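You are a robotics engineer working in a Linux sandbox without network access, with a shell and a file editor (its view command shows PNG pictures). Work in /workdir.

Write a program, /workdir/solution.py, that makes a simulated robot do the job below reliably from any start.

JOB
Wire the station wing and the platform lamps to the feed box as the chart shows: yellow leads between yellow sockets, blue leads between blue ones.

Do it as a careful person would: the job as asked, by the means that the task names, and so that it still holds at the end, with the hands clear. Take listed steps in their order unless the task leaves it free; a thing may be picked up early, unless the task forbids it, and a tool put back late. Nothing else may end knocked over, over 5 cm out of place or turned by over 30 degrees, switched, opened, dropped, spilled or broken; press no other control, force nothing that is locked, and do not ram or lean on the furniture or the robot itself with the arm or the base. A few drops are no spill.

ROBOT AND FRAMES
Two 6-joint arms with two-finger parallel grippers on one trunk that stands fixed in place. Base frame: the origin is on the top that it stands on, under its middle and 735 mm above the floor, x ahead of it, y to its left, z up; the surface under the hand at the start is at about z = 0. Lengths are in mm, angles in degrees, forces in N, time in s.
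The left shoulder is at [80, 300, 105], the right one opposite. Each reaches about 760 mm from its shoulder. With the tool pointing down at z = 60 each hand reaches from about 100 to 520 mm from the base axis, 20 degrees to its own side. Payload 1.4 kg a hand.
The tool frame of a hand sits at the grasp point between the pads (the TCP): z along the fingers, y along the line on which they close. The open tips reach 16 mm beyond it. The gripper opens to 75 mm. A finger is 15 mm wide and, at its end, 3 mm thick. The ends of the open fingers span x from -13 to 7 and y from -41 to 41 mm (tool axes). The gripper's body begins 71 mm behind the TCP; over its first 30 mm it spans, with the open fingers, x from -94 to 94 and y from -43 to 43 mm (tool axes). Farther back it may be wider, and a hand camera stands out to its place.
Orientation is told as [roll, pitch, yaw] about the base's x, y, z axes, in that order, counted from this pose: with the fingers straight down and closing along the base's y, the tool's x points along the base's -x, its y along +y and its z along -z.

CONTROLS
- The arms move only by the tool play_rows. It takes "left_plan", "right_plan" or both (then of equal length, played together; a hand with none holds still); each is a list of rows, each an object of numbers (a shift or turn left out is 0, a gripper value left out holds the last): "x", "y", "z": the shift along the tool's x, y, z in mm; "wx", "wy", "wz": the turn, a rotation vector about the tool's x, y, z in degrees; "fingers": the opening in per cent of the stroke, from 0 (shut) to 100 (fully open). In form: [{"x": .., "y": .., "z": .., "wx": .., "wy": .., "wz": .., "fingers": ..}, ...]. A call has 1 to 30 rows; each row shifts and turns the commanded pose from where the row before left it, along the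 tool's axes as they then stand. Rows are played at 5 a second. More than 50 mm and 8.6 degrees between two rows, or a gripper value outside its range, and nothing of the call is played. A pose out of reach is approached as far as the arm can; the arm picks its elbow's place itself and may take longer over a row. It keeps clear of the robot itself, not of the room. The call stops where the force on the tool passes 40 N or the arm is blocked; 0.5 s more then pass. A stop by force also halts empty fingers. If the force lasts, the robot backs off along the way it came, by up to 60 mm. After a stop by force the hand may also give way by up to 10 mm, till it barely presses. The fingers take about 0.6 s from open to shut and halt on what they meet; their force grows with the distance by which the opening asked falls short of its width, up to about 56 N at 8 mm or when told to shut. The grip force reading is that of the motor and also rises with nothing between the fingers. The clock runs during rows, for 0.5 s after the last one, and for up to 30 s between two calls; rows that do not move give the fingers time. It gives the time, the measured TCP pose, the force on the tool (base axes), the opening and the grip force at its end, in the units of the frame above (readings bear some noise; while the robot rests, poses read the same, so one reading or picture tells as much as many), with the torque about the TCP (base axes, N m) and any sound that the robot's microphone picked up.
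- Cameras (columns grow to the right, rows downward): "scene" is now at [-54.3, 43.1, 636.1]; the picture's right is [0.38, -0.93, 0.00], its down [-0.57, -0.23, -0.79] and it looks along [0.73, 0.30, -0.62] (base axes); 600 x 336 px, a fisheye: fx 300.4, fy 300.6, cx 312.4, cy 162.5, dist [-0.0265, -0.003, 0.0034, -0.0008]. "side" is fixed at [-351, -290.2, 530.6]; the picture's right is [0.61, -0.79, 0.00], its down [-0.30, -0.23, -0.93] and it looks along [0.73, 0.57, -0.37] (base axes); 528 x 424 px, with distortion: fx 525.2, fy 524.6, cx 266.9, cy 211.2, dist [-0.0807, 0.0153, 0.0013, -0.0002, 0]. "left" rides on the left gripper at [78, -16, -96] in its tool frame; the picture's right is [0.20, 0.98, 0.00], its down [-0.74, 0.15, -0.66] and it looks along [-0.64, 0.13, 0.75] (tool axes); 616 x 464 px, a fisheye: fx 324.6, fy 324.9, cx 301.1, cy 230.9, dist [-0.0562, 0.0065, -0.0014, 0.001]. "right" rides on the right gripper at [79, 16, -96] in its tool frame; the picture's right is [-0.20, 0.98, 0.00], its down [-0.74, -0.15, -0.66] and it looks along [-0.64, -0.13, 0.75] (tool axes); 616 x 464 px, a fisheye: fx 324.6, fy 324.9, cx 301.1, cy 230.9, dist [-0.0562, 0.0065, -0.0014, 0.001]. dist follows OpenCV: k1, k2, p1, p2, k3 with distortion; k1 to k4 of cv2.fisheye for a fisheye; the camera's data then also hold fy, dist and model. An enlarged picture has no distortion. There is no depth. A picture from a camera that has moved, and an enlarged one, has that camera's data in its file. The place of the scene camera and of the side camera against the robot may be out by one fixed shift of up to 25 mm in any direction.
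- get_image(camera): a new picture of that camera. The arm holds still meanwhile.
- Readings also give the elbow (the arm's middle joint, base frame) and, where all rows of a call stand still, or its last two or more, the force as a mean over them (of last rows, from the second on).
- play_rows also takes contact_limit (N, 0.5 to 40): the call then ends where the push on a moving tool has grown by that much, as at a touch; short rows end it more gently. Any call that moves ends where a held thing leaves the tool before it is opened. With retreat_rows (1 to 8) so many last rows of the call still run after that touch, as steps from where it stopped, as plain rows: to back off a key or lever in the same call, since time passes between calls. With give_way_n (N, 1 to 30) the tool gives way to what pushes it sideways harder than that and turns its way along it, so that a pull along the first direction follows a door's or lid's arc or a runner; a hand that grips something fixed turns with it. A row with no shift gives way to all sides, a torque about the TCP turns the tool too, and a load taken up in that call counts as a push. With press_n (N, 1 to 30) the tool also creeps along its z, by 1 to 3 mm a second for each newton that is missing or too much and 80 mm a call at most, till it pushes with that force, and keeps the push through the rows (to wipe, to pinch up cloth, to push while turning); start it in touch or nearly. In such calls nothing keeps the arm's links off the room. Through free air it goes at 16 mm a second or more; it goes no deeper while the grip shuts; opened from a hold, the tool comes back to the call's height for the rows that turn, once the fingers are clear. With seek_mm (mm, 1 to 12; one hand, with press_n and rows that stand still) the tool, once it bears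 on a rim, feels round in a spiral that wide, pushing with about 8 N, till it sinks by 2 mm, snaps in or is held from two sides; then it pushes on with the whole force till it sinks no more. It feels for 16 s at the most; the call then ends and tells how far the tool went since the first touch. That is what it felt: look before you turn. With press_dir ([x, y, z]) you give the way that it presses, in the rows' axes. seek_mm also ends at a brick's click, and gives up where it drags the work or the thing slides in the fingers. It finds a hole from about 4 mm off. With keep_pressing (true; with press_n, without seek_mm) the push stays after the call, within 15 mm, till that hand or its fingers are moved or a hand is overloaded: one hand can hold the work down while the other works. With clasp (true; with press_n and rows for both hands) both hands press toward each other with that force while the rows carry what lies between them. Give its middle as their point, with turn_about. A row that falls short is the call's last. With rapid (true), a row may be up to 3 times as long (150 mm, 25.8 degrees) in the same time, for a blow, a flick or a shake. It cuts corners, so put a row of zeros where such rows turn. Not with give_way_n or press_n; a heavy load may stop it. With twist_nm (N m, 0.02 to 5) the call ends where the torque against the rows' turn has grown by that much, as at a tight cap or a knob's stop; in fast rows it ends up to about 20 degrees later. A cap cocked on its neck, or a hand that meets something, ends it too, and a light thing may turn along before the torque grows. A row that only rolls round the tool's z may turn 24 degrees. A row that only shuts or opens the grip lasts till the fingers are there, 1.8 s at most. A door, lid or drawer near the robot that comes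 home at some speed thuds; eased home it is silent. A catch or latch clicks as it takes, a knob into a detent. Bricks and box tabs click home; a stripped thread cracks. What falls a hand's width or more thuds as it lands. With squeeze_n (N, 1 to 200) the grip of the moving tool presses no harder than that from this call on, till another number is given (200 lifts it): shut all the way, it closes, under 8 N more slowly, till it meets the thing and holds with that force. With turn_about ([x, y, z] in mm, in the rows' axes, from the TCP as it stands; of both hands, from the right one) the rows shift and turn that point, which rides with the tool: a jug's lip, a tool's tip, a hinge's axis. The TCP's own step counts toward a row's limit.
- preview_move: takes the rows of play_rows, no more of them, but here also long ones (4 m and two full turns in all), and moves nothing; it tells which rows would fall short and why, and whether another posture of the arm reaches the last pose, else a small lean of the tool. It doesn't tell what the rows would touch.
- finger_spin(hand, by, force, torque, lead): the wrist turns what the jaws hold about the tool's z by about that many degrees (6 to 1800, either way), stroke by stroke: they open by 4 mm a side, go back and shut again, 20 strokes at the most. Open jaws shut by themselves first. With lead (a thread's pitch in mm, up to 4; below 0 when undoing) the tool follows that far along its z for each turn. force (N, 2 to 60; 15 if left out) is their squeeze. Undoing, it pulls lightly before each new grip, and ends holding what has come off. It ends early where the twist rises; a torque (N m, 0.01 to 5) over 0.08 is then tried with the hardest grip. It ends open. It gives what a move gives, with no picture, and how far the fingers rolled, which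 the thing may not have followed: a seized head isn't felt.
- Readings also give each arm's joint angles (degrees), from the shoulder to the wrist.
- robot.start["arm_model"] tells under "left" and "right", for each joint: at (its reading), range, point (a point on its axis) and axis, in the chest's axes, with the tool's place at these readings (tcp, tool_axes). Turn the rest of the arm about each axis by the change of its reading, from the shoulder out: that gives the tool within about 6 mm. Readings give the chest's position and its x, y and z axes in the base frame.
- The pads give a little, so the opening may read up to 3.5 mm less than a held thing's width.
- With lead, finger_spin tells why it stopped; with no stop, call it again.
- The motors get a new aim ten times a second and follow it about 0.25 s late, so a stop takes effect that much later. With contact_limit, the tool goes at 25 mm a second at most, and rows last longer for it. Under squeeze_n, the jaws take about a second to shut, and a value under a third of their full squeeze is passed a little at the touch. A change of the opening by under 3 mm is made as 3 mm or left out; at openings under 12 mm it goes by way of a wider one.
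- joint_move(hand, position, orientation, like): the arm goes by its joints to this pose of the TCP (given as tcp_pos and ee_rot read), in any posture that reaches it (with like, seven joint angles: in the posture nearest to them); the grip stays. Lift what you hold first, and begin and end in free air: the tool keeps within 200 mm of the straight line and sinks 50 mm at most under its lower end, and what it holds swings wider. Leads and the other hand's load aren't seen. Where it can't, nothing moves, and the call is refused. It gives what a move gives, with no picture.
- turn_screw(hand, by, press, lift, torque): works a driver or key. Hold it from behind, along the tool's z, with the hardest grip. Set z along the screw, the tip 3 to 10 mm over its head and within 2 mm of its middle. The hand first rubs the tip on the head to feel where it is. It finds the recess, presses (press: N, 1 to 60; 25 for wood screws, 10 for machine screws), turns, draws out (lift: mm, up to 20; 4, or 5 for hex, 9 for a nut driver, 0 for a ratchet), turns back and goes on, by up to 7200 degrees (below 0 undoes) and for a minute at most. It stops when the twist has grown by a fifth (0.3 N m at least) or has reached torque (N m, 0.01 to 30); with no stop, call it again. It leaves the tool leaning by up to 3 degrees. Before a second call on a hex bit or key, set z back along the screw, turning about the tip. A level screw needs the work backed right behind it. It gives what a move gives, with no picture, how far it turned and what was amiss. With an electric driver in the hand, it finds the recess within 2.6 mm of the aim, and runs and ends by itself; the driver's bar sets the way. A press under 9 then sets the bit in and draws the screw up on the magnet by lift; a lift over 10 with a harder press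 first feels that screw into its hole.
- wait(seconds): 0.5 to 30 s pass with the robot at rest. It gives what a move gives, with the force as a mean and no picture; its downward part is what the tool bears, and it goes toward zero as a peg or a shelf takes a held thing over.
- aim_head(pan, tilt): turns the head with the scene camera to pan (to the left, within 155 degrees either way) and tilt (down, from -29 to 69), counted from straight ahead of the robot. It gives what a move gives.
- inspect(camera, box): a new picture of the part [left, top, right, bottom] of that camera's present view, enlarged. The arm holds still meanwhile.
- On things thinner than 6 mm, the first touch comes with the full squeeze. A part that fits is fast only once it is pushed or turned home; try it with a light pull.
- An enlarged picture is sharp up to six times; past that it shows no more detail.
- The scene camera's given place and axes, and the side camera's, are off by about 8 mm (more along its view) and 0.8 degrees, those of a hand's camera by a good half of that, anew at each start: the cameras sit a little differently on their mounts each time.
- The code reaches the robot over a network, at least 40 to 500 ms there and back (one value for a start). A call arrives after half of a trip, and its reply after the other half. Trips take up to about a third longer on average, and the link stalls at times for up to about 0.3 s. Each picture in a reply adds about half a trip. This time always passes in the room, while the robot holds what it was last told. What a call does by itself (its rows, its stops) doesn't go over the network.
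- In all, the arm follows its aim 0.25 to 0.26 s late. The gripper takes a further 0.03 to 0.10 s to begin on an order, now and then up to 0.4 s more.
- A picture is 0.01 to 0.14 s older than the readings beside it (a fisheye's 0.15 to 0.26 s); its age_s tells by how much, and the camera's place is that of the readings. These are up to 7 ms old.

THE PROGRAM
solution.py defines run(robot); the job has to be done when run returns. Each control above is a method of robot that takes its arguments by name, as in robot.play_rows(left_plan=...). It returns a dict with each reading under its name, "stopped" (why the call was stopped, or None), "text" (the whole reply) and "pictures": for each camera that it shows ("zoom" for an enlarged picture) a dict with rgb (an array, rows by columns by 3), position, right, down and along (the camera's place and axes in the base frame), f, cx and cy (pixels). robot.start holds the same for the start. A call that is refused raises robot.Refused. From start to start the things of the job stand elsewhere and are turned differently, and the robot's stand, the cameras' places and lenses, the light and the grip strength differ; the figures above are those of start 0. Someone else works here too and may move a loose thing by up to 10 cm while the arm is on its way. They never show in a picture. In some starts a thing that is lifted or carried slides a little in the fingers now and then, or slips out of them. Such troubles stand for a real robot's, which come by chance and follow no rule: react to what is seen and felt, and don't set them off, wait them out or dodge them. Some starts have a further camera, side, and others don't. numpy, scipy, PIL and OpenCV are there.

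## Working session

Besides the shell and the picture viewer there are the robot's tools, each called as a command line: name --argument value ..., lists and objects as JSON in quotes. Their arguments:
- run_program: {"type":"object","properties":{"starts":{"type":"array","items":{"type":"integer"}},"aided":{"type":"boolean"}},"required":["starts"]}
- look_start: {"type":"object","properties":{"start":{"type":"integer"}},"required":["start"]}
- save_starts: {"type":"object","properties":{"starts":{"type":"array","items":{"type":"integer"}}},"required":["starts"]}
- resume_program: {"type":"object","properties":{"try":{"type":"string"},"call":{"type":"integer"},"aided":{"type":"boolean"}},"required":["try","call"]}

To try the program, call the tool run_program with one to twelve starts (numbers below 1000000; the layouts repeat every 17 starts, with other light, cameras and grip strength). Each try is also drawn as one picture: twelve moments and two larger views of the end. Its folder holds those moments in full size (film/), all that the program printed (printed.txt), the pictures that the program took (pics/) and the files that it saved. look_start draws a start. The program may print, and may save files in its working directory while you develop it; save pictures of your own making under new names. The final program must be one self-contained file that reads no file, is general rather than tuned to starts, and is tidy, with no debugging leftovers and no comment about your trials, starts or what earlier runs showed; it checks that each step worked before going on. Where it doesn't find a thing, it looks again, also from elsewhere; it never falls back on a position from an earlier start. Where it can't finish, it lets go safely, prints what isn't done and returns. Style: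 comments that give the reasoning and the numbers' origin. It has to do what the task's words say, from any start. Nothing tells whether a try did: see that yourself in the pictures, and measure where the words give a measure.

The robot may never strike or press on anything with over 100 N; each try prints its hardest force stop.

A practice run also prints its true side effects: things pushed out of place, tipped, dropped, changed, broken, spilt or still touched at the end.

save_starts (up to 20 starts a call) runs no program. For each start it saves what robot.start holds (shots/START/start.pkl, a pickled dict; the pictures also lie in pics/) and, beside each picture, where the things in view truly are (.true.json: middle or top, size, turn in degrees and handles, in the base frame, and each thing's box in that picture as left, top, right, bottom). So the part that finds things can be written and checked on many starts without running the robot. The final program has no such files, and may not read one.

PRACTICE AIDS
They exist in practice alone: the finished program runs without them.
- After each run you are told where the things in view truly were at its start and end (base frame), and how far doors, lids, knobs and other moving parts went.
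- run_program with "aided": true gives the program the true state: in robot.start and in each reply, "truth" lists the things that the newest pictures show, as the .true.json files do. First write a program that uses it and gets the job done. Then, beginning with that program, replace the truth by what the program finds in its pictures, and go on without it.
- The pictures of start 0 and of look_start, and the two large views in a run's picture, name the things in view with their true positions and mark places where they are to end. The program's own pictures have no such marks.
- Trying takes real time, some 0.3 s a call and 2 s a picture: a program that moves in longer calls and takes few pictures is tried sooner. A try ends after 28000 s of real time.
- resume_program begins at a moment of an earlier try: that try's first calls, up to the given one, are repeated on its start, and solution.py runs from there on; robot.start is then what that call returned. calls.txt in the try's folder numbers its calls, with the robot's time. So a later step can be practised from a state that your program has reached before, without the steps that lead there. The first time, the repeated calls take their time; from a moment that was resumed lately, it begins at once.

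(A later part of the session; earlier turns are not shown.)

```bash
cd /workdir && cat src/p1_geometry.py src/p2_board.py
```

```text
from contextlib import suppress
from functools import lru_cache, partial
from itertools import islice, permutations, product

import cv2
import numpy as np
from scipy.ndimage import gaussian_filter1d
from scipy.spatial import ConvexHull


class Trouble(Exception):
    """A step did not work; the hand lets go, and the job goes on from a new look."""


# ---------------------------------------------------------------- geometry
# Lengths are in mm and angles in degrees; a pose is a 4 x 4 matrix.

EX, EY, EZ = np.eye(3)
DOWN = np.diag([-1.0, 1.0, -1.0])  # the tool's axes at roll = pitch = yaw = 0


def unit(v):
    v = np.asarray(v, float)
    return v / np.maximum(np.linalg.norm(v, axis=-1, keepdims=True), 1e-12)


def turn(vector):
    """The rotation matrix of a rotation vector."""
    return cv2.Rodrigues(np.radians(np.asarray(vector, float)))[0]


def turn_of(matrix):
    """The rotation vector of a rotation matrix (of less than half a turn)."""
    m = matrix[:3, :3]
    sine = np.array([m[2, 1] - m[1, 2], m[0, 2] - m[2, 0], m[1, 0] - m[0, 1]]) / 2
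    return unit(sine) * np.degrees(np.arctan2(np.linalg.norm(sine), (np.trace(m) - 1) / 2))


def pose(axes=np.eye(3), place=(0, 0, 0)):
    out = np.eye(4)
    out[:3, :3], out[:3, 3] = axes, place
    return out


def inverse(p):
    return pose(p[:3, :3].T, -p[:3, :3].T @ p[:3, 3])


def apply(p, points):
    return np.asarray(points, float) @ p[:3, :3].T + p[:3, 3]


def shifted(p, by):
    return pose(p[:3, :3], p[:3, 3] + by)


def nudged(p, by):
    """The pose turned about its own origin by by[:3] and shifted by by[3:]."""
    return pose(turn(by[:3]) @ p[:3, :3], p[:3, 3] + by[3:])


def difference(a, b):
    """What nudges pose b onto pose a."""
    return np.r_[turn_of(a[:3, :3] @ b[:3, :3].T), a[:3, 3] - b[:3, 3]]


def heading_of(v):
    return np.degrees(np.arctan2(v[1], v[0]))


def towards(heading):
    return np.array([np.cos(np.radians(heading)), np.sin(np.radians(heading)), 0.0])


def wrapped(angle):
    return (angle + 180) % 360 - 180


def jacobian(function, x, step=1e-3):
    value = function(x)
    return value, np.stack([(function(x + d * step) - value) / step for d in np.eye(len(x))], -1)


class Picture:
    """A picture with its lens. `read` is the camera's pose as the robot reports it."""

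    def __init__(self, data):
        self.rgb = data["rgb"].astype(np.float32)
        self.size = np.array(self.rgb.shape[1::-1])
        u, _, v = np.linalg.svd(np.array([data["right"], data["down"], data["along"]], float).T)
        self.read = pose(u @ v, data["position"])
        self.focal = np.array([data["f"], data.get("fy", data["f"])])
        self.centre = np.array([data["cx"], data["cy"]])
        self.fisheye = data["dist"] if data.get("model") == "fisheye" else None

    def _stretch(self, angle):
        k, a2 = self.fisheye, angle * angle
        return 1 + a2 * (k[0] + a2 * (k[1] + a2 * (k[2] + a2 * k[3])))

    def pixels(self, camera, points):
        """Where the points appear if the camera has this pose."""
        p = (np.asarray(points, float) - camera[:3, 3]) @ camera[:3, :3]
        if self.fisheye is None:
            scale = 1 / np.maximum(p[..., 2], 1e-3)
        else:
            radius = np.hypot(p[..., 0], p[..., 1]) + 1e-9
            angle = np.arctan2(radius, p[..., 2])
            scale = angle * self._stretch(angle) / radius
        return p[..., :2] * scale[..., None] * self.focal + self.centre

    def rays(self, camera, pixels):
        p = (np.asarray(pixels, float) - self.centre) / self.focal
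        if self.fisheye is None:
            local = unit(np.concatenate([p, np.ones_like(p[..., :1])], -1))
        else:
            angle = bent = np.linalg.norm(p, axis=-1, keepdims=True)
            for _ in range(8):
                angle = bent / self._stretch(angle)
            local = np.concatenate([unit(p) * np.sin(angle), np.cos(angle)], -1)
        return local @ camera[:3, :3].T

    def shows(self, pixels, border=3):
        return ((pixels > border) & (pixels < self.size - 1 - border)).all(-1)

    def sample(self, pixels, image=None):
        """The colours at a two-dimensional array of pixel places."""
        grid = np.clip(pixels, -10, 10000).astype(np.float32)
        return cv2.remap(self.rgb if image is None else image, grid[..., 0], grid[..., 1],
                         cv2.INTER_LINEAR, borderMode=cv2.BORDER_REPLICATE)

    def box(self, camera, points, least=50):
        """The part of this picture around the points, as `inspect` wants it."""
        p = self.pixels(camera, points).reshape(-1, 2)
        half = np.minimum(np.maximum((p.max(0) - p.min(0)) / 2, least), self.size / 2)
        middle = np.clip((p.max(0) + p.min(0)) / 2, half, self.size - half)
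        return [int(v) for v in np.r_[middle - half, middle + half]]


# ---------------------------------------------------------------- the board
# All work is planned in the board's frame: x to the board's back, y to its left, z up,
# the origin on the table under the middle of the feed box's socket strip.
# The sizes were measured on enlarged pictures of the board.

PITCH, RING, TOP, DECK = 34.0, 8.15, 40.0, 8.05
FRONT, BACK, EDGE, END = -20.1, 26.1, -24.1, 309.0
STRIP, SMALL = 116.0, 38.05
PAIRS = {"STATION WING": 214.8, "LAMPS": 77.95, "TRACK": 0.0, "WING": -77.95, "PLATFORM": -214.8}
RED, GREEN, BLUE = np.eye(3)


def socket_place(pair, colour):
    """In each pair the yellow (+) socket is the left one."""
    return np.array([0, PAIRS[pair] + (PITCH if colour == "yellow" else -PITCH) / 2, TOP])


def socket_boxes():
    return [((FRONT, PAIRS[pair] - half, DECK), (BACK, PAIRS[pair] + half, TOP))
            for pair, half in (("STATION WING", SMALL), ("TRACK", STRIP), ("PLATFORM", SMALL))]


SOLIDS = np.array(socket_boxes() + [
    ((28, -59, 8), (101, 59, 50)),       # the feed box's case
    ((43, 182, 8), (123, 291, 110)),     # the station
    ((48, -299, 8), (105, -129, 19)),    # the platform
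])
BOARD = np.concatenate([SOLIDS, [((EDGE, -END, 0), (135, END, DECK))]])
LEVELS = (0, DECK, 19, TOP, 50)  # the tops that a plug could come to lie on
LAMPS = ((70, -290, 0), (88, -140, 75))
BACKDROP = ((135, -330, 0), (400, 330, 290))  # the chart leans behind the board


def height_under(points, blocks, margin=0):
    """The top of the highest block within `margin` of each point; the table is at 0."""
    p = np.asarray(points)[..., None, :2]
    over = ((p > blocks[:, 0, :2] - margin) & (p < blocks[:, 1, :2] + margin)).all(-1)
    return (over * blocks[:, 1, 2]).max(-1)


class Edges:
    """Points on a thing's edges, each with the edge's direction, the direction that leads
    out of the thing, and the mix of colour channels that rises on the way out.
    A crease has no way out (0, 0, 0): there the mix may rise or fall."""

    def __init__(self, rows):
        self.points, self.along, self.out, self.mix = np.array(rows, float).reshape(-1, 4, 3).transpose(1, 0, 2)

    def part(self, keep):
        return Edges(np.stack([self.points, self.along, self.out, self.mix], 1)[keep])

    def in_picture(self, picture, camera):
        """The edge points' pixels and the outward normals there."""
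        at = picture.pixels(camera, self.points)
        along = picture.pixels(camera, self.points + 0.05 * self.along) - at
        normal = unit(along[:, ::-1] * [-1, 1])
        out = picture.pixels(camera, self.points + 0.05 * self.out) - at
        return at, normal * np.where((out * normal).sum(1) < 0, -1, 1)[:, None]

    def find(self, picture, camera, reach):
        """Looks across each edge, up to `reach` pixels, for the step in colour that belongs to it.
        Gives the steps' pixels, the normals, which points are in view and which have a step."""
        at, normal = self.in_picture(picture, camera)
        steps = np.arange(-reach - 3, reach + 4)
        line = at[:, None] + normal[:, None] * steps[:, None]
        aside = (normal[:, ::-1] * [-1.5, 1.5])[:, None]
        colours = sum(picture.sample(line + k * aside) for k in (-1, 0, 1)) / 3
        slope = gaussian_filter1d((colours * self.mix[:, None]).sum(-1), 1.0, axis=1, order=1)[:, 2:-2]
        slope = np.where(self.out.any(1)[:, None], slope, np.abs(slope))
        before, here, after = slope[:, :-2], slope[:, 1:-1], slope[:, 2:]
        steps = steps[3:-3]
        # The cameras' grain makes slopes of up to about 2 levels a pixel. Near steps are preferred.
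        merit = np.where((here >= before) & (here > after) & (here > 2.5),
                         np.sqrt(np.abs(here)) / (1 + (steps / (0.6 * reach)) ** 2), 0)
        best = np.arange(len(at)), merit.argmax(1)
        bend = np.minimum(before[best] - 2 * here[best] + after[best], -1e-6)
        offset = steps[best[1]] + np.clip((before[best] - after[best]) / (2 * bend), -1, 1)
        in_view = picture.shows(at)
        return at + normal * offset[:, None], normal, in_view, in_view & (merit[best] > 0)


def edge_line(a, b, out, mix, count):
    a, b = np.array(a, float), np.array(b, float)
    return [(a + (b - a) * s, unit(b - a), out, mix) for s in np.linspace(0.08, 0.92, count)]


def board_edges(eye):
    """The edges of the white boxes, the socket rings and the board that can be seen from `eye`.
    White has more blue than anything around it, but a blue ring stands out in red."""
    rows = edge_line((EDGE, -END, -0.8), (EDGE, END, -0.8), -EZ, BLUE, 60)  # with its shadow
    for (x0, y0, z0), (x1, y1, z1) in socket_boxes():
        count = int(8 + (y1 - y0) / 7)
        for x, z, out in ((x0, z1, -EX), (x1, z1, EX), (x0, z0, -EZ)):
            rows += edge_line((x, y0, z), (x, y1, z), out, -BLUE, count)
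        for y, out in ((y0, -EY), (y1, EY)):
            rows += edge_line((x0, y, z1), (x1, y, z1), out, -BLUE, 8)
            if out[1] * (eye[1] - y) > 0:
                rows += edge_line((x0, y, z0), (x1, y, z0), -EZ, -BLUE, 6)
                rows += edge_line((x1, y, z0), (x1, y, z1), EX, -BLUE, 6)
            else:
                rows += edge_line((x0, y, z0), (x0, y, z1), out, -BLUE, 8)
    for pair in PAIRS:
        for colour, mix in (("yellow", BLUE), ("blue", RED)):
            rows += [(socket_place(pair, colour) + RING * towards(a), towards(a + 90), towards(a), mix)
                     for a in np.arange(0, 360, 22.5)]
    edges = Edges(rows)
    return edges.part(~hidden(edges.points, eye))


def hidden(points, eye):
    """Which points have one of the board's solids between them and the eye."""
    sight = eye - points + 1e-9
    a, b = (SOLIDS[:, None, 0] + 0.4 - points) / sight, (SOLIDS[:, None, 1] - 0.4 - points) / sight
    enter, leave = np.minimum(a, b).max(-1), np.maximum(a, b).min(-1)
    return ((leave > enter) & (leave > 0) & (enter < 1)).any(0)


def fit_edges(pictures, edges_from, camera_at, spread, reaches):
    """Finds the parameters x, near 0 within `spread`, at which a thing's edges lie on the pictures'.
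    camera_at(x) is the camera's pose in the thing's frame; edges_from(eye) gives the edges.
    Gives x, the information that the pictures hold on x, and the share and number of edges that fit."""
    x, prior = np.zeros(len(spread)), np.diag(1 / np.square(spread, dtype=float))
    for reach in reaches:
        camera = camera_at(x)
        edges = edges_from(camera[:3, 3])
        if not len(edges.points):
            return x, 0 * prior, 0, 0
        matches, in_view = [], 0
        for picture in pictures:
            found, normal, seen, good = edges.find(picture, camera, reach)
            matches.append((picture, edges.points[good], found[good], normal[good]))
            in_view += seen.sum()

        def misses(x):
            camera = camera_at(x)
            return np.concatenate([((p.pixels(camera, points) - found) * normal).sum(1)
                                   for p, points, found, normal in matches])

        scale = max(reach / 4, 0.5)
        for power in (1, 1, 2, 2):
            miss, slope = jacobian(misses, x)
            # Wrong matches lose their weight. Neighbours err alike, so four count as one.
            weight = (1 + (miss / scale) ** 2) ** -power / (4 * scale ** 2)
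            information = slope.T @ (slope * weight[:, None])
            x = x - np.linalg.solve(information + prior, slope.T @ (weight * miss) + prior @ x)
    fitting = (np.abs(misses(x)) < 1.2).sum()
    return x, information, fitting / max(in_view, 1), fitting


def sweep_camera(picture, camera, span):
    """Turns the camera by up to `span` to where the board's edges lie best on the picture's."""
    edges = board_edges(camera[:3, 3])
    at, normal = edges.in_picture(picture, camera)
    near = picture.shows(at, -40)
    at, normal, mix = at[near], normal[near], edges.mix[near]
    soft = cv2.GaussianBlur(picture.rgb, (0, 0), 2)
    slopes = np.pad(np.stack([cv2.Sobel(soft, -1, 1, 0), cv2.Sobel(soft, -1, 0, 1)], 2) / 8,
                    ((1, 1), (1, 1), (0, 0), (0, 0)))
    weights = (normal[:, :, None] * mix[:, None]).astype(np.float32)
    rays = picture.rays(np.eye(4), at)
    best = (-1, camera)
    for roll in np.arange(-4.5, 4.6, 1.5):
        for pan in np.arange(-span, span + 0.1, 0.6):
            turns = np.array([turn((tilt, pan, roll)) for tilt in np.arange(-span, span + 0.1, 0.6)])
            place = np.clip(np.round(picture.pixels(np.eye(4), rays @ turns)).astype(int) + 1, 0, picture.size + 1)
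            score = np.clip((slopes[place[..., 1], place[..., 0]] * weights).sum((2, 3)), 0, 6).sum(1)
            if score.max() > best[0]:
                best = (score.max(), camera @ pose(turns[score.argmax()]))
    return best[1]


def track_board(pictures, camera, reaches=(12, 8, 5, 3, 3)):
    """The pose of a camera that is roughly at `camera`, from its pictures of the board."""
    x, information, share, count = fit_edges(pictures, board_edges, lambda x: nudged(camera, x),
                                             (3, 3, 3, 15, 15, 15), reaches)
    return nudged(camera, x), information, share, count


def hue_of(colours):
    """Green against blue: about 0.95 above the table's on yellow and as much below it on blue,
    0.2 above on the wooden board and 0.35 below on white and grey, whatever the light."""
    return np.log((colours[..., 1] + 6) / (colours[..., 2] + 6))


def board_guesses(picture):
    """Poses in the base frame at which the board's eight yellow and blue rings meet spots
    of those colours, best first."""
    cell, low = 2.0, np.array([0.0, -600.0])
    x, y = np.meshgrid(np.arange(low[0], 900, cell), np.arange(low[1], 1000, cell))
    hue = hue_of(picture.sample(picture.pixels(picture.read, np.stack([x, y, np.full(x.shape, TOP)], -1))))
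    spot = cv2.GaussianBlur(hue, (0, 0), 1.5) - cv2.GaussianBlur(hue, (0, 0), 6)
    # The camera may be out by 25 mm in 600, which moves the outer rings by a ring's radius.
    spots = {colour: cv2.blur(cv2.dilate(np.clip(sign * spot, 0, 0.25), np.ones((5, 5))), (3, 3))
             for colour, sign in (("yellow", 1), ("blue", -1))}
    guesses = []
    for heading in np.arange(-120, 120, 1.0):
        score = sum(np.roll(spots[colour], -np.round(socket_place(pair, colour)[1] * towards(heading + 90)[1::-1] / cell)
                            .astype(int), (0, 1)) for pair in PAIRS if pair != "TRACK" for colour in spots)
        best = np.unravel_index(score.argmax(), score.shape)
        guesses.append((score[best], pose(turn(heading * EZ), (x[best], y[best], 0))))
    kept = []
    for _, guess in sorted(guesses, key=lambda g: -g[0]):
        if all(np.abs(difference(guess, other)).max() > 12 for other in kept):
            kept.append(guess)
    return kept[:3]
```

```bash
cd /workdir && cat src/p3_arm.py src/p4_plug.py
```

```text
# ---------------------------------------------------------------- the left arm
# The links' sizes are those of robot.start["arm_model"], turned to right angles.

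ARM_FOOT = np.array([60.0, 300.0, 105.0])
JOINT_RANGE = np.array([[-148, 173], [-88, 118], [2, 175], [-88, 88], [2, 178], [-118, 118]], float)
WRIST_TO_TCP = np.array([44.0, 0.0, 166.3])
# Friction makes each joint stop this far short of its command, going up and going down.
LAG_UP = np.array([0.42, 1.1, 0.8, 1.5, 1.2, 0.9])
LAG_DOWN = np.array([0.40, 1.5, 1.3, 1.5, 1.3, 0.9])
STIFFNESS = np.radians([80, 80, 80, 10, 10, 10])  # N m for each degree of lag


def chain(q):
    """The joints' axes, a point on each, and the tool's pose, in the base frame."""
    links = (((0, 0, 0), -EZ, 0), ((20, 0, 0), EY, 0), ((0, 0, 264), EY, 90),
             ((245, 0, 60), EY, 90), ((0, 0, -74), EX, 90), ((0, 0, 0), EZ, 0))
    axes, points, frame, place = [], [], np.eye(3), ARM_FOOT
    for angle, (offset, axis, zero) in zip(q, links):
        place = place + frame @ offset
        frame = frame @ turn(axis * (angle - zero))
        axes.append(frame @ axis)
        points.append(place)
    return np.array(axes), np.array(points), pose(frame @ DOWN, place + frame @ DOWN @ WRIST_TO_TCP)


def tool_at(q):
    return chain(q)[2]


def moves_at(q):
    """How the TCP moves for a degree of each joint."""
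    axes, points, tool = chain(q)
    return np.radians(np.cross(axes, tool[:3, 3] - points))


def joints_for(tool):
    """The joint angles for a tool pose in the base frame, elbow up; beyond its reach the arm points there."""
    wrist = apply(tool, -WRIST_TO_TCP) - ARM_FOOT
    swing = heading_of(wrist)
    m = turn(-swing * EZ) @ tool[:3, :3] @ DOWN
    pitch, yaw, roll = np.arctan2(m[0, 2], m[2, 2]), np.arcsin(np.clip(-m[1, 2], -1, 1)), np.arctan2(m[1, 0], m[1, 1])
    out, up = np.hypot(wrist[0], wrist[1]) - 20 + 74 * np.sin(pitch), wrist[2] + 74 * np.cos(pitch)
    upper, fore = 264.0, np.hypot(245, 60)
    span = np.clip(np.hypot(out, up), 20, upper + fore - 1e-6)
    elbow = np.pi - np.arccos((upper ** 2 + fore ** 2 - span ** 2) / (2 * upper * fore)) + np.arctan2(60, 245)
    shoulder = np.arctan2(out, up) - np.arccos((upper ** 2 + span ** 2 - fore ** 2) / (2 * upper * span))
    return np.r_[-swing, np.degrees([shoulder, elbow, pitch + np.pi - shoulder - elbow, yaw + np.pi / 2, roll])]


def raised(q, height):
    """The joint angles at which the shoulder alone has lifted the hand by that much."""
    return q + (0, height / moves_at(q)[1, 2], 0, 0, 0, 0)


def lead_for(q, point, force):
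    """How far the commands must lead the joints to press with `force` at `point` (base frame)."""
    axes, points, _ = chain(q)
    return (axes * np.cross(point - points, force)).sum(1) / 1000 / STIFFNESS


def weight_torques(q):
    """Roughly the torque (N m) that the arm's weight puts on each joint; only its shape matters."""
    axes, points, tool = chain(q)
    middles = np.array([(points[1] + points[2]) / 2, (points[2] + points[3]) / 2, (points[3] + points[4]) / 2,
                        points[4], apply(tool, (-40, 0, -95))])
    weights = np.array([13.0, 10.0, 4.5, 4.0, 8.0]) * np.triu(np.ones((6, 5)), -1)
    levers = (weights @ middles - weights.sum(1)[:, None] * points) / 1000
    return axes[:, 1] * levers[:, 0] - axes[:, 0] * levers[:, 1]


class Calibration:
    """Where the hand truly is for given readings: a Kalman filter, fed with the hand camera's
    views of the board. Its state holds each joint's zero error, sag under weight and play,
    the error of the camera's mount and the board's place."""

    ZERO, SAG, PLAY, MOUNT, BOARD = (slice(k, k + 6) for k in range(0, 30, 6))

    def __init__(self, mount, board):
        self.mount_read, self.board_seen = mount, board
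        self.x = np.zeros(30)
        self.x[self.SAG] = (0, 0.04, 0.03, 0.35, 0.4, 0)
        self.x[self.PLAY] = (0.18, 0.03, 0.03, 0.12, 0.15, 0.12)
        self.covariance = np.diag(np.square([1, 1, 1.5, 3, 2.5, 2.5,
                                             1e-3, 0.04, 0.04, 0.2, 0.3, 1e-3,
                                             0.08, 0.04, 0.04, 0.1, 0.1, 0.1,
                                             0.6, 0.6, 0.6, 3, 3, 3,
                                             1, 1, 1.5, 20, 20, 8]))

    def mount(self, x=None):
        return nudged(self.mount_read, (self.x if x is None else x)[self.MOUNT])

    def board(self, x=None):
        """The board's pose in the base frame."""
        return nudged(self.board_seen, (self.x if x is None else x)[self.BOARD])

    def errors(self, q, drive, x=None):
        """True minus read joint angles. `drive` is -1 to 1: which way each motor last pulled."""
        x = self.x if x is None else x
        return x[self.ZERO] + x[self.SAG] * weight_torques(q) - x[self.PLAY] * drive

    def tool(self, q, drive, x=None):
        return inverse(self.board(x)) @ tool_at(q + self.errors(q, drive, x))

    def joints(self, tool, drive=0.0):
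        """The readings at which the tool truly has this pose in the board's frame."""
        q = joints_for(self.board() @ tool)
        return q - self.errors(q, drive)

    def limits(self, q):
        """The least and the greatest readings: a joint's range binds both its reading and its true angle."""
        errors = self.errors(q, 0.0)
        return JOINT_RANGE[:, 0] - np.minimum(errors, 0), JOINT_RANGE[:, 1] - np.maximum(errors, 0)

    def learn(self, miss_at, noise, gate=np.inf):
        """Takes in a measurement; miss_at(x) is how far it is from what the state x predicts."""
        x = self.x
        for _ in range(2):
            miss, slope = jacobian(miss_at, x)
            miss = miss + slope @ (self.x - x)
            spread = slope @ self.covariance @ slope.T + noise
            gain = self.covariance @ slope.T @ np.linalg.inv(spread)
            x = self.x - gain @ miss
        surprise = np.sqrt(miss @ np.linalg.solve(spread, miss))
        if surprise < gate:
            self.x, self.covariance = x, self.covariance - gain @ slope @ self.covariance
        return surprise


def read_tool(reply):
    roll, pitch, yaw = reply["left_ee_rot"]
    return pose(turn(yaw * EZ) @ turn(pitch * EY) @ turn(roll * EX) @ DOWN, reply["left_tcp_pos"])


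def rows_for(step, count):
    """So many rows that make this step, given in the tool's frame, along a straight line."""
    spin = turn_of(step) / count
    return [dict(zip(("x", "y", "z", "wx", "wy", "wz"), np.r_[turn(spin * k).T @ step[:3, 3] / count, spin].tolist()))
            for k in range(count)]


class Arm:
    """Moves the left arm by its joints, making up for their friction."""

    def __init__(self, robot):
        self.robot = robot
        self.snapped = False  # whether a plug was heard to go home
        self.adrift = False   # whether the commanded pose is known only roughly
        self.note(robot.start)
        self.command = self.q.copy()

    def note(self, reply):
        self.reply = reply
        self.q = joints_for(read_tool(reply))
        self.width = reply["left_gripper_width"]
        self.snapped |= "snap" in reply["text"]
        say_if('heard' in reply["text"], '  HEARD', [l for l in reply["text"].split('\n') if 'heard' in l], reply['t'])
        return reply

    @property
    def drive(self):
        lag = self.command - self.q
        return np.clip(lag / np.where(lag > 0, LAG_UP, LAG_DOWN), -1, 1)

    def rows_to(self, commands):
        rows, last = [], tool_at(self.command)
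        for target in map(tool_at, commands):
            step, last = inverse(last) @ target, target
            # Just inside the limits of a row, 50 mm and 8.6 degrees.
            rows += rows_for(step, int(max(np.linalg.norm(step[:3, 3]) / 48, np.linalg.norm(turn_of(step)) / 8.4)) + 1)
        return rows

    def reaches(self, commands):
        text = self.robot.preview_move(left_plan=self.rows_to(commands))["text"]
        return "short by" not in text

    def play(self, commands, rest=1):
        """Plays these joint commands, one row each, and `rest` rows that stand still."""
        rows = self.rows_to(commands) + [{"x": 0}] * rest
        self.command = commands[-1]
        for k in range(0, len(rows), 30):
            reply = self.note(self.robot.play_rows(left_plan=rows[k:k + 30]))
            self.adrift |= bool(reply["stopped"]) or "out of reach" in reply["text"]
            say_if("out of reach" in reply["text"], 'NOTE', [l for l in reply["text"].split('\n') if 'out of reach' in l])
            if reply["stopped"]:
                say('STOPPED', reply["stopped"][:70], reply["t"], (self.command - self.q).round(1), reply["left_contact_force"])
                self.command = self.q.copy()
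                return False
        return True

    def anchor(self):
        """Rows are steps from the commanded pose, which a stop or a pose out of reach shifts by an unknown
        amount. A joint move to where the hand is makes it known again; that needs free air."""
        q = np.clip(self.q, JOINT_RANGE[:, 0] + 1, JOINT_RANGE[:, 1] - 1)
        tool = tool_at(q)
        m = tool[:3, :3] @ DOWN
        angles = np.degrees([np.arctan2(m[2, 1], m[2, 2]), -np.arcsin(m[2, 0]), np.arctan2(m[1, 0], m[0, 0])])
        try:
            self.note(self.robot.joint_move(hand="left", position=tool[:3, 3].tolist(), orientation=angles.tolist(),
                                            like=np.insert(q, 2, 0).tolist()))
            say('NOTE anchored', self.command - q, self.q - q)
            self.command, self.adrift = q, False
        except self.robot.Refused as why:
            say('NOTE anchor refused', why)
            pass  # the next move tries again from elsewhere

    def follow(self, path):
        """Leads the readings along a path of joint angles: each joint that is to move is commanded
        ahead by its lag."""
        commands, last, lead = [], self.q, np.clip(self.command - self.q, -LAG_DOWN, LAG_UP)
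        for q in path:
            lead = np.where(q - last > 0.05, LAG_UP, np.where(q - last < -0.05, -LAG_DOWN, lead))
            commands.append(np.clip(q + lead, JOINT_RANGE[:, 0] + 0.3, JOINT_RANGE[:, 1] - 0.3))
            last = q
        return self.play(commands)

    def sweep(self, corners, degrees=6.0, mm=35.0):
        """Follows straight lines in joint space through the corners, at about that much a row."""
        corners = np.array([self.q, *corners])
        places = np.array([tool_at(q)[:3, 3] for q in corners])
        lengths = np.maximum(np.abs(np.diff(corners, axis=0)).max(1) / degrees,
                             np.linalg.norm(np.diff(places, axis=0), axis=1) / mm)
        reached = np.r_[0, np.cumsum(lengths + 1e-6)]
        stops = np.linspace(0, reached[-1], int(reached[-1]) + 2)[1:]
        return self.follow(np.array([np.interp(stops, reached, angles) for angles in corners.T]).T)

    def grip(self, width, **options):
        self.note(self.robot.play_rows(left_plan=[{"fingers": min(width / 0.75, 100)}], **options))
        return self.width


# ---------------------------------------------------------------- the plugs
# A plug's frame: the origin at the shoulder where the pin leaves the body, x towards the tip.
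# Lying on the table it rests on a flat of its six-sided body, with z up.

PIN, AXIS_HEIGHT = 14.0, 5.6
MIDDLE = np.array([-13.5, 0.0, 0.0])  # of the body
BODY = ((0.0, 5.4), (-1.0, 6.43), (-25.0, 6.43), (-27.0, 4.93))  # x and the radius of the corners there
RELIEF = ((-27.0, 3.5), (-35.0, 2.3))
# Mixes of red, green and blue that are lower on a plug than on the table, the chart or a finger.
OUTSIDE = {"blue": np.array([1.0, 0.0, -0.6]), "yellow": np.array([0.0, -0.5, 1.0])}


def lying(middle, heading):
    axes = turn(heading * EZ)
    return pose(axes, middle - axes @ MIDDLE)


def flat(plug):
    return lying(apply(plug, MIDDLE), heading_of(plug[:3, 0]))


def level_of(plug):
    """The height of the surface that a plug lies on."""
    return min(LEVELS, key=lambda level: abs(level + AXIS_HEIGHT - apply(plug, MIDDLE)[2]))


def plug_edges(eye, colour):
    """The outline and the creases of a plug's body, and the outline of its relief, as seen from `eye`."""
    corners = np.array([[(x, r * np.cos(a), r * np.sin(a)) for a in np.radians(np.arange(0, 360, 60))]
                        for x, r in BODY])
    following = np.roll(corners, -1, 1)
    sides = unit(np.cross(corners[1:] - corners[:-1], following[:-1] - corners[:-1]))
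    normals = np.concatenate([np.tile(EX, (1, 6, 1)), sides, np.tile(-EX, (1, 6, 1))])
    rows = []

    def add(a, b, first, second, count):
        facing = sum(normal @ unit(eye - a) > 0.03 for normal in (first, second))
        if facing:
            rows.extend(edge_line(a, b, *((first + second, OUTSIDE[colour]) if facing == 1 else (0 * EX, (1, 1, 1))), count))

    for k in range(6):
        add(corners[1, k], corners[2, k], normals[2, k], normals[2, k - 1], 24)
        for ring in range(4):
            add(corners[ring, k], following[ring, k], normals[ring, k], normals[ring + 1, k], 6)
    across = unit(np.cross(EX, eye))
    for out in (across, -across):
        (x0, r0), (x1, r1) = RELIEF
        rows += edge_line(x0 * EX + r0 * out, x1 * EX + r1 * out, out, OUTSIDE[colour], 9)[2:]
    return Edges(rows)


def fit_plug(picture, camera, plug, colour, spread, clear=None, near=False):
    """Fits a plug's edges, starting from the pose `plug`, which is `near` if it is less than a millimetre out.
    `spread` bounds its turns and shifts along its own axes; clear(points) tells which points are not hidden.
    Gives the pose and the share of the edges that fit."""
    def edges_from(eye, creases):
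        edges = plug_edges(eye, colour)
        keep = edges.out.any(1) | creases
        return edges.part(keep if clear is None else keep & clear(apply(plug, edges.points)))

    def placed(x):
        return plug @ pose(place=MIDDLE) @ pose(turn(x[:3]), x[3:]) @ pose(place=-MIDDLE)

    # The creases lie close together and mislead from afar, so the outline comes first.
    mm = picture.focal[0] / np.linalg.norm(plug[:3, 3] - camera[:3, 3])
    for creases, reaches in ((False, (5 * mm, 4 * mm, 2 * mm, mm)), (True, (0.7 * mm, 0.4 * mm, 3, 3)))[near:]:
        x, _, share, _ = fit_edges([picture], lambda eye: edges_from(eye, creases),
                                   lambda x: inverse(placed(x)) @ camera, spread, [max(int(r), 3) for r in reaches])
        plug = placed(x)
    return plug, share


def strength_of(hue, colour):
    """How surely, from 0 to 1, a hue, counted from the table's, is this colour."""
    return np.clip((hue - 0.38 if colour == "yellow" else -hue - 0.45) / 0.3, 0, 1).astype(np.float32)


class TopView:
    """A map of what lies on the table, or at another level, with one cell to the mm. It is made from
    pictures of one camera, the sharpest first, and holds for each colour how surely a cell has it."""

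    def __init__(self, pictures, camera, low, high, level=0.0):
        x, y = np.meshgrid(np.arange(low[0], high[0]), np.arange(low[1], high[1]))
        self.points = np.stack([x, y, np.full(x.shape, level + AXIS_HEIGHT)], -1)
        seen, hue = np.zeros(x.shape, bool), np.zeros(x.shape, np.float32)
        for picture in pictures:
            pixels = picture.pixels(camera, self.points)
            new = picture.shows(pixels) & ~seen
            hue[new] = hue_of(picture.sample(pixels, cv2.GaussianBlur(picture.rgb, (0, 0), 0.8)))[new]
            seen |= new
        on_table = seen & ((x < EDGE) | (np.abs(y) > END))
        self.table_hue = np.median(hue[on_table]) if on_table.any() else np.median(hue)
        self.colour = {colour: seen * strength_of(hue - self.table_hue, colour) for colour in OUTSIDE}
        self.cells = {colour: self.points[(strength > 0.5) & on_table] - 2 * EZ for colour, strength in self.colour.items()}
        # A plug may lean on an edge, with its middle a little beyond what bears it.
        self.at_level = np.any([abs(height_under(self.points, BOARD, margin) - level) < 1 for margin in (-5, 5)], 0)

    def clutter(self, tool, own, colour, margin=3):
        """The area (mm^2) of cords and plugs that fingers at this pose would come down on or sweep up,
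        not counting the plug of this colour that lies at `own` and the start of its cord."""
        area = 0
        for kind, points in self.cells.items():
            points = points[np.abs(points - tool[:3, 3]).max(1) < 60]
            local = apply(inverse(own), points)
            foreign = (np.abs(local[:, 1]) > 8.5) | (local[:, 0] > 3) | (local[:, 0] < -55) | (kind != colour)
            points = apply(inverse(tool), points[foreign])
            points[:, 1] = np.maximum(np.abs(points[:, 1]) - OPEN / 2, 0)
            area += (outside(points, 0) < margin).sum()
        return area

    def plugs(self, colour, least):
        """What looks like lying plugs of this colour, best first: the pose, how well a plug's shape matches
        there (0.9 or more for a plug in full view, up to 0.75 for cords), and how well it would if turned round."""
        grid = np.stack(np.meshgrid(*[np.arange(-26, 27)] * 2), -1)
        parts = ((1.0, -26, -1, 0, 5), (0.35, -37, -28, 0, 2.2),                     # body and relief
                 (-0.5, -26, 0, 9.5, 13), (-0.5, 1.5, 8, 0, 6), (-0.25, -39, -32, 6, 9))  # bare around them
        scores = []
        for heading in range(0, 360, 10):
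            along = grid @ towards(heading)[:2] + MIDDLE[0]
            across = np.abs(grid @ towards(heading + 90)[:2])
            masks = [(w, (along > a) & (along < b) & (across >= c) & (across < d)) for w, a, b, c, d in parts]
            kernel = sum(w * mask / mask.sum() for w, mask in masks) / 1.35
            scores.append(cv2.filter2D(self.colour[colour], -1, kernel.astype(np.float32)))
        best, which = np.max(scores, 0) * self.at_level, np.argmax(scores, 0)
        while best.max() > least:
            cell = np.unravel_index(best.argmax(), best.shape)
            heading = 10 * which[cell]
            yield lying(self.points[cell], heading), best[cell], scores[which[cell] - 18][cell]
            ends = [np.round(cell[::-1] + k * towards(heading)[:2]).astype(int).tolist() for k in (-14, 14)]
            cv2.line(best, *ends, 0, 15)
```

```bash
cd /workdir && cat src/p5_hand.py src/p6_survey.py build.py src/x_common.py src/x_limit.py edit.py
```

```text
# ---------------------------------------------------------------- the hand and its camera

PARKED = np.array([0, -35, 85, 55, 90, 0.0])  # folded back, out of the head camera's view


@lru_cache
def gripper(width):
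    """The gripper, opened that wide, as convex parts in the tool's frame. A finger is slim for 30 mm and
    then flares; its front edge is straight, and its back edge slopes to the corner of the body."""
    sections = ((16, -8, 3), (-14, -39, 8), (-66, -94, 25))  # z, the back edge's x, the thickness
    fingers = [[(x, side * (width / 2 + out), z) for z, back, thick in pair for x in (7, back) for out in (0, thick)]
               for pair in (sections[:2], sections[1:]) for side in (-1, 1)]
    blocks = (product((-94, 10), (-45, 45), (-66, -110)),     # the body
              product((-80, -8), (-35, 35), (-110, -210)),    # the wrist
              product((77, 113), (-34, 2), (-102, -138)))     # the camera
    return [ConvexHull(list(corners)) for corners in (*fingers, *blocks)]


def outside(points, width):
    """About how far points, given in the tool's frame, lie outside the gripper."""
    return np.min([(points @ part.equations[:, :3].T + part.equations[:, 3]).max(-1) for part in gripper(round(width))], 0)


def clearance(tool, width, points):
    near = apply(inverse(tool), points)
    return outside(near[(np.abs(near) < (130, 70, 220)).all(1)], width).min(initial=20)


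def tops_of(blocks):
    """Points all over the blocks' tops, which are what a hand from above would meet."""
    return np.array([(x, y, z1) for (x0, y0, _), (x1, y1, z1) in blocks
                     for x in np.linspace(x0, x1, int((x1 - x0) / 8) + 2) for y in np.linspace(y0, y1, int((y1 - y0) / 4) + 2)])


def skin_of(plugs):
    """Points on the surface of these plugs."""
    ring = [(x, r * np.cos(a), r * np.sin(a)) for x, r in ((PIN, 2), (7, 2), *product(range(-24, 1, 4), [6.2]), *RELIEF)
            for a in np.radians(np.arange(0, 360, 60))]
    return np.array([apply(plug, ring) for plug in plugs]).reshape(-1, 3)


def standing(socket, heading=0.0):
    """The pose of a plug that is home in this socket, for a hand that points along `heading`."""
    return pose(turn(heading * EZ) @ turn(90 * EY) @ turn(180 * EX), socket)


class Hand:
    """The left hand in the board's frame: where it is, how it gets somewhere and what it sees."""

    def __init__(self, robot, arm, board):
        self.robot, self.arm = robot, arm
        self.lens = Picture(robot.start["pictures"]["left"])
        self.calibration = Calibration(inverse(read_tool(robot.start)) @ self.lens.read, board)
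        self.scenery = tops_of([*BOARD, LAMPS])
        self.taken = []  # the sockets in which plugs stand

    def tool(self):
        return self.calibration.tool(self.arm.q, self.arm.drive)

    def camera(self):
        return self.tool() @ self.calibration.mount()

    def room(self, tool):
        """How far the tightest joint is from its end. The elbow is stretched at 14 degrees."""
        q = self.calibration.joints(tool)
        low, high = self.calibration.limits(q)
        return min((q - low).min(), (high - q).min(), (q[2] - 14.1) / 4)

    def stretch(self, q):
        """With the elbow bent by less than 55 degrees, the hand lies up to 15 mm short of where the
        calibration has it. Gives about that many mm."""
        return 0.4 * max(55 - q[2], 0)

    def foot(self):
        return apply(inverse(self.calibration.board()), ARM_FOOT)

    def corrected(self, goal, tool, wanted, gain=1.0):
        """The joint angles to aim at instead of `goal`, which has brought the tool to `tool` and not to `wanted`.
        Where a joint of the wrist is at its end, the first three keep the place right at the cost of the turn."""
        board = self.calibration.board()
        goal = goal + gain * (joints_for(board @ wanted) - joints_for(board @ tool))
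        low, high = self.calibration.limits(goal)
        within = np.clip(goal, low + 2, high - 2)
        moves = moves_at(within)
        within[:3] += np.linalg.solve(moves[:3] @ moves[:3].T + 0.2 * np.eye(3), moves[:3] @ ((goal - within) @ moves))
        within[2] = max(within[2], 18)
        return within

    def shift(self, by, mm=10):
        """Moves the tool along a straight line, at about so many mm a row."""
        tool = self.tool()
        return self.arm.sweep([self.corrected(self.arm.q, tool, shifted(tool, by * k / 3)) for k in (1, 2, 3)], mm / 5, mm)

    def rising(self, tool):
        """How a thing that the hand holds at this pose moves for each mm that the shoulder alone lifts it."""
        axes, points, _ = chain(self.arm.q)
        board = self.calibration.board()
        move = np.cross(axes[1], apply(board, tool[:3, 3]) - points[1]) @ board[:3, :3]
        return move / move[2]

    def give(self):
        """How many mm the shoulder gives way to a newton on the fingertips."""
        return np.degrees(moves_at(self.arm.q)[1, 2]) ** 2 / 1000 / np.degrees(STIFFNESS[1])

    def sink(self, by):
        """Lets the hand down with the shoulder alone, which is exact, since friction holds the other joints."""
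        return self.arm.follow([raised(self.arm.q, -by * k / 3) for k in (1, 2, 3, 3)])

    def obstacles(self, plug, others):
        """Points that are in the way of fingers that go for this plug: on the board, but for what the plug
        lies on, on the plugs that stand in it, and on the other loose ones."""
        higher = self.scenery[self.scenery[:, 2] > level_of(plug) + 1]
        return np.concatenate([higher, skin_of([*map(standing, self.taken), *others])])

    def past_fingers(self, points):
        """Which of these points the fingers do not hide from the hand's camera."""
        points = apply(inverse(self.tool()), points)[:, None]
        sights = points + (self.calibration.mount()[:3, 3] - points) * np.linspace(0.01, 0.6, 24)[:, None]
        return outside(sights, self.arm.width).min(1) > 0.5

    def picture(self):
        return Picture(self.robot.get_image(camera="left")["pictures"]["left"])

    def enlarged(self, camera, points):
        return Picture(self.robot.inspect(camera="left", box=self.lens.box(camera, points))["pictures"]["zoom"])

    def look(self, sweeps=(0, 4), least=0.55):
        """Takes a picture and learns from the board in it. Gives the picture, the camera's pose,
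        and whether the board bore that pose out."""
        calibration, q, drive, picture = self.calibration, self.arm.q, self.arm.drive, self.picture()
        for span in sweeps:
            camera = sweep_camera(picture, self.camera(), span) if span else self.camera()
            camera, information, share, count = track_board([picture], camera, (12, 12, 8, 8, 5, 3, 3))
            noise = np.linalg.inv(information + np.eye(6) * 1e-3) + np.diag(np.repeat([0.15, 0.6 + self.stretch(q)], 3) ** 2)
            say('  look', span, difference(camera, self.camera()).round(1), round(share, 2), count)
            if share > least and count > 80 and calibration.learn(
                    lambda x: difference(calibration.tool(q, drive, x) @ calibration.mount(x), camera), noise, 7) < 7:
                return picture, camera, True
        return picture, self.camera(), False

    def travel(self, q, margin=40):
        """Goes to the joint angles q. Wherever the straight way would pass less than `margin` over the
        table, the scenery or the arching cords of standing plugs, the shoulder lifts the whole arm."""
        if self.arm.adrift:
            self.arm.anchor()
        start = self.arm.q
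        points = np.concatenate([((part.points[:, None] + part.points) / 2)[np.triu_indices(8)]
                                 for part in gripper(round(self.arm.width))])
        blocks = np.array([*BOARD, LAMPS, BACKDROP, *((socket - 50, socket + (50, 50, 65)) for socket in self.taken)])

        def lift_at(joints):
            for lift in np.arange(0, 60, 1.5):
                p = apply(self.calibration.tool(joints - lift * np.eye(6)[1], 0), points)
                if (p[:, 2] - height_under(p, blocks, 12)).min() > margin:
                    break
            return lift

        way = np.linspace(start, q, 13)
        lifts = np.array([lift_at(joints) for joints in way])
        way[:, 1] -= np.max([lift - 3 * np.abs(np.arange(13) - k) for k, lift in enumerate(lifts)], 0)
        arrived = self.arm.sweep([*way, q])
        if arrived and self.arm.adrift:
            self.arm.anchor()
        return arrived

    def arrive(self, q, steeply=True):
        """Joints that stick cannot make small steps, but they do stop within a millimetre of the same
        place after the same run-up. So every fine move starts from about a degree back. The wrist turns
        against the shoulder's swing to keep the fingers in line, and against the elbow to come down steeply."""
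        moves = moves_at(q)
        way = np.array([0.7, 1, 0.8, -1.4 if steeply else 1.2, -1.2 * np.sign(moves[4] @ moves[0]), 1.2])
        start, back = self.arm.q, q - way
        count = int(np.abs(back - start).max() / 2.5) + 1
        return self.arm.follow([*np.linspace(start, back, count + 1)[1:], *np.linspace(back, q, 4)])

    def calibrate(self):
        """Looks at the board from a few postures. The first is high, since the head camera's idea of
        the board's place may be 30 mm out and the hand's readings 6 degrees."""
        learnt = 0
        for place, aside, tilt in (((-90, 0, 200), 0, 10), ((-80, 90, 140), -20, 50), ((-80, -90, 140), 25, 20),
                                   ((-110, 40, 150), -60, 10), ((-120, -40, 220), 20, 30), ((-100, 0, 130), 50, 40)):
            heading = heading_of(place - self.foot()) + aside
            tools = [pose(turn(heading * EZ) @ turn(-t * EY) @ DOWN, place) for t in range(tilt, 70, 5)]
            tools = [tool for tool in tools if self.room(tool) > 4]
            if tools and self.travel(self.calibration.joints(tools[0]), 60):
                learnt += self.look((0, 5, 14), 0.68)[2]
            if learnt == 4:
                break
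        say('cal', self.calibration.x)
        return learnt >= 2


# ---------------------------------------------------------------- the view from the head

class Survey:
    """Finds the board and the loose plugs with the head's camera while the arm is parked."""

    AREA = (-450, -520), (135, 520)  # all that the arm can reach

    def __init__(self, robot):
        self.robot = robot
        self.board = self.camera = self.wide = self.top = None
        self.views, self.close = [], []

    def picture(self):
        return Picture(self.robot.get_image(camera="scene")["pictures"]["scene"])

    def zoom(self, box):
        return Picture(self.robot.inspect(camera="scene", box=box)["pictures"]["zoom"])

    def enlarged(self, points):
        return self.zoom(self.wide.box(self.camera, points))

    def find_board(self):
        for pan, tilt in ((25, 52), (55, 45), (-5, 45), (25, 35), (85, 45), (-35, 45)):
            self.robot.aim_head(pan=pan, tilt=tilt)
            self.robot.wait(seconds=0.5)
            wide = self.wide = self.picture()
            for guess in board_guesses(wide):
                self.camera, _, share, count = track_board([wide], inverse(guess) @ wide.read, (6, 4, 3, 3))
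                # On the board itself three quarters of the edges fit, elsewhere less than half.
                if share > 0.6 and count > 300:
                    close = [self.enlarged([(-30, y - 110, 0), (30, y + 110, TOP)]) for y in (-170, 0, 170)]
                    self.camera = track_board(close, self.camera, (8, 5, 3, 3))[0]
                    seen = wide.read @ inverse(self.camera)
                    self.board = pose(turn(heading_of(seen[:3, 0]) * EZ), seen[:3, 3] * (1, 1, 0))
                    return True
        return False

    def look(self):
        """Takes the pictures for what follows. Cords show only if the work area is enlarged, in four parts."""
        self.wide, self.close = self.picture(), []
        left, top, right, bottom = self.wide.box(self.camera, list(product((-280, 60), (-340, 340), [0])))
        x, y = (left + right) // 2, (top + bottom) // 2
        self.views = [self.zoom([a, b, c, d]) for (a, c), (b, d)
                      in product(((left, x + 2), (x - 2, right)), ((top, y + 2), (y - 2, bottom)))] + [self.wide]
        self.top = TopView(self.views, self.camera, *self.AREA)
        dump('survey', self.enlarged([(-250, -330, 0), (-250, 330, 0), (60, -330, 100), (60, 330, 100)]), camera=self.camera)

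    def showing(self, pictures, point, border):
        return next((p for p in pictures if p.shows(p.pixels(self.camera, point), border)), None)

    def stands(self, socket, colour):
        """Whether a plug of this colour stands in the socket. Lower than 10 mm, its ring would be taken for it."""
        across = unit(np.cross(self.camera[:3, 3] - socket, EZ))
        points = np.array([[socket + a * across + z * EZ for a in range(-3, 4)] for z in range(10, 25)])
        picture = self.showing(self.views, socket + 17 * EZ, 20) or self.wide
        share = strength_of(hue_of(picture.sample(picture.pixels(self.camera, points))) - self.top.table_hue, colour).mean()
        say_if(share < 0.8, '  STANDS', socket[1], round(share, 2))
        return share > 0.4

    def plugs(self, colour, count, level, taken):
        """The `count` things at this level that look most like lying plugs of this colour, apart from the plugs in
        the `taken` sockets. Each has its pose and a mark: over 1.5 for a plug in full view, up to 1.2 for cords."""
        top = TopView(self.views, self.camera, *self.AREA, level) if level else self.top
        eye, upright = self.camera[:3, 3], np.reshape([socket + z * EZ for socket in taken for z in range(0, 40, 4)], (-1, 3))
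        free = (match for match in top.plugs(colour, 0.5)
                if (np.linalg.norm(np.cross(upright - eye, unit(apply(match[0], MIDDLE) - eye)), axis=1) > 8).all())
        for plug, *scores in islice(free, count):
            middle, heading, fits = apply(plug, MIDDLE), heading_of(plug[:3, 0]), []
            if not self.showing(self.close, middle, 80):
                self.close.append(self.enlarged([middle]))
            picture = self.showing(self.close, middle, 80) or self.close[-1]
            for (by, score), roll in product(zip((0, 180), scores), (0, 30)):
                start = lying(middle, heading + by) @ pose(turn(roll * EX))
                fit, share = fit_plug(picture, self.camera, start, colour, (3, 3, 10, 5, 5, 1))
                fits.append((flat(fit), score + share))
            say('  survey', colour, np.round(scores, 2), np.round([f[1] for f in fits], 2), middle, round(heading))
            yield max(fits, key=lambda fit: fit[1])
import sys,glob,re
parts=sorted(glob.glob('/workdir/src/p[0-9]_*.py'))
src=''.join(open(p).read() for p in parts)
open('/workdir/core.py','w').write(src)
if sys.argv[1:]==['final']:
    src=''.join(l for l in src.splitlines(True) if not re.match(r'\s*(say|say_if|dump)\(',l) and '# DEV' not in l)
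else:
    for extra in sys.argv[1:]: src+='\n\n'+open(extra).read()
open('/workdir/solution.py','w').write(src)
import pickle,os
np.set_printoptions(precision=2,suppress=True,linewidth=200)
LOG=open('log.txt','w'); DUMPS=[0]; META=open('meta.pkl','wb')
def say(*a): print(*a,file=LOG,flush=True)
def dump(tag,p,**extra):
    DUMPS[0]+=1; name=f'd{DUMPS[0]:03d}_{tag}.jpg'
    cv2.imwrite(name,p.rgb[...,::-1].astype(np.uint8),[cv2.IMWRITE_JPEG_QUALITY,95,cv2.IMWRITE_JPEG_SAMPLING_FACTOR,cv2.IMWRITE_JPEG_SAMPLING_FACTOR_444])
    pickle.dump(dict(name=name,tag=tag,focal=p.focal,centre=p.centre,read=p.read,fisheye=p.fisheye,**extra),META); META.flush()
    say('   #',DUMPS[0],tag)
def say_if(c,*a):
    if c: say(*a)
LIMIT=1500
P1,P2,P3,P4,P5,P6,P7,P8=[__import__('glob').glob(f'/workdir/src/p{i}_*.py')[0] for i in range(1,9)]
def sub(path, old, new):
    s=open(path).read()
    assert s.count(old)==1, (path, old, s.count(old))
    open(path,'w').write(s.replace(old,new))
```

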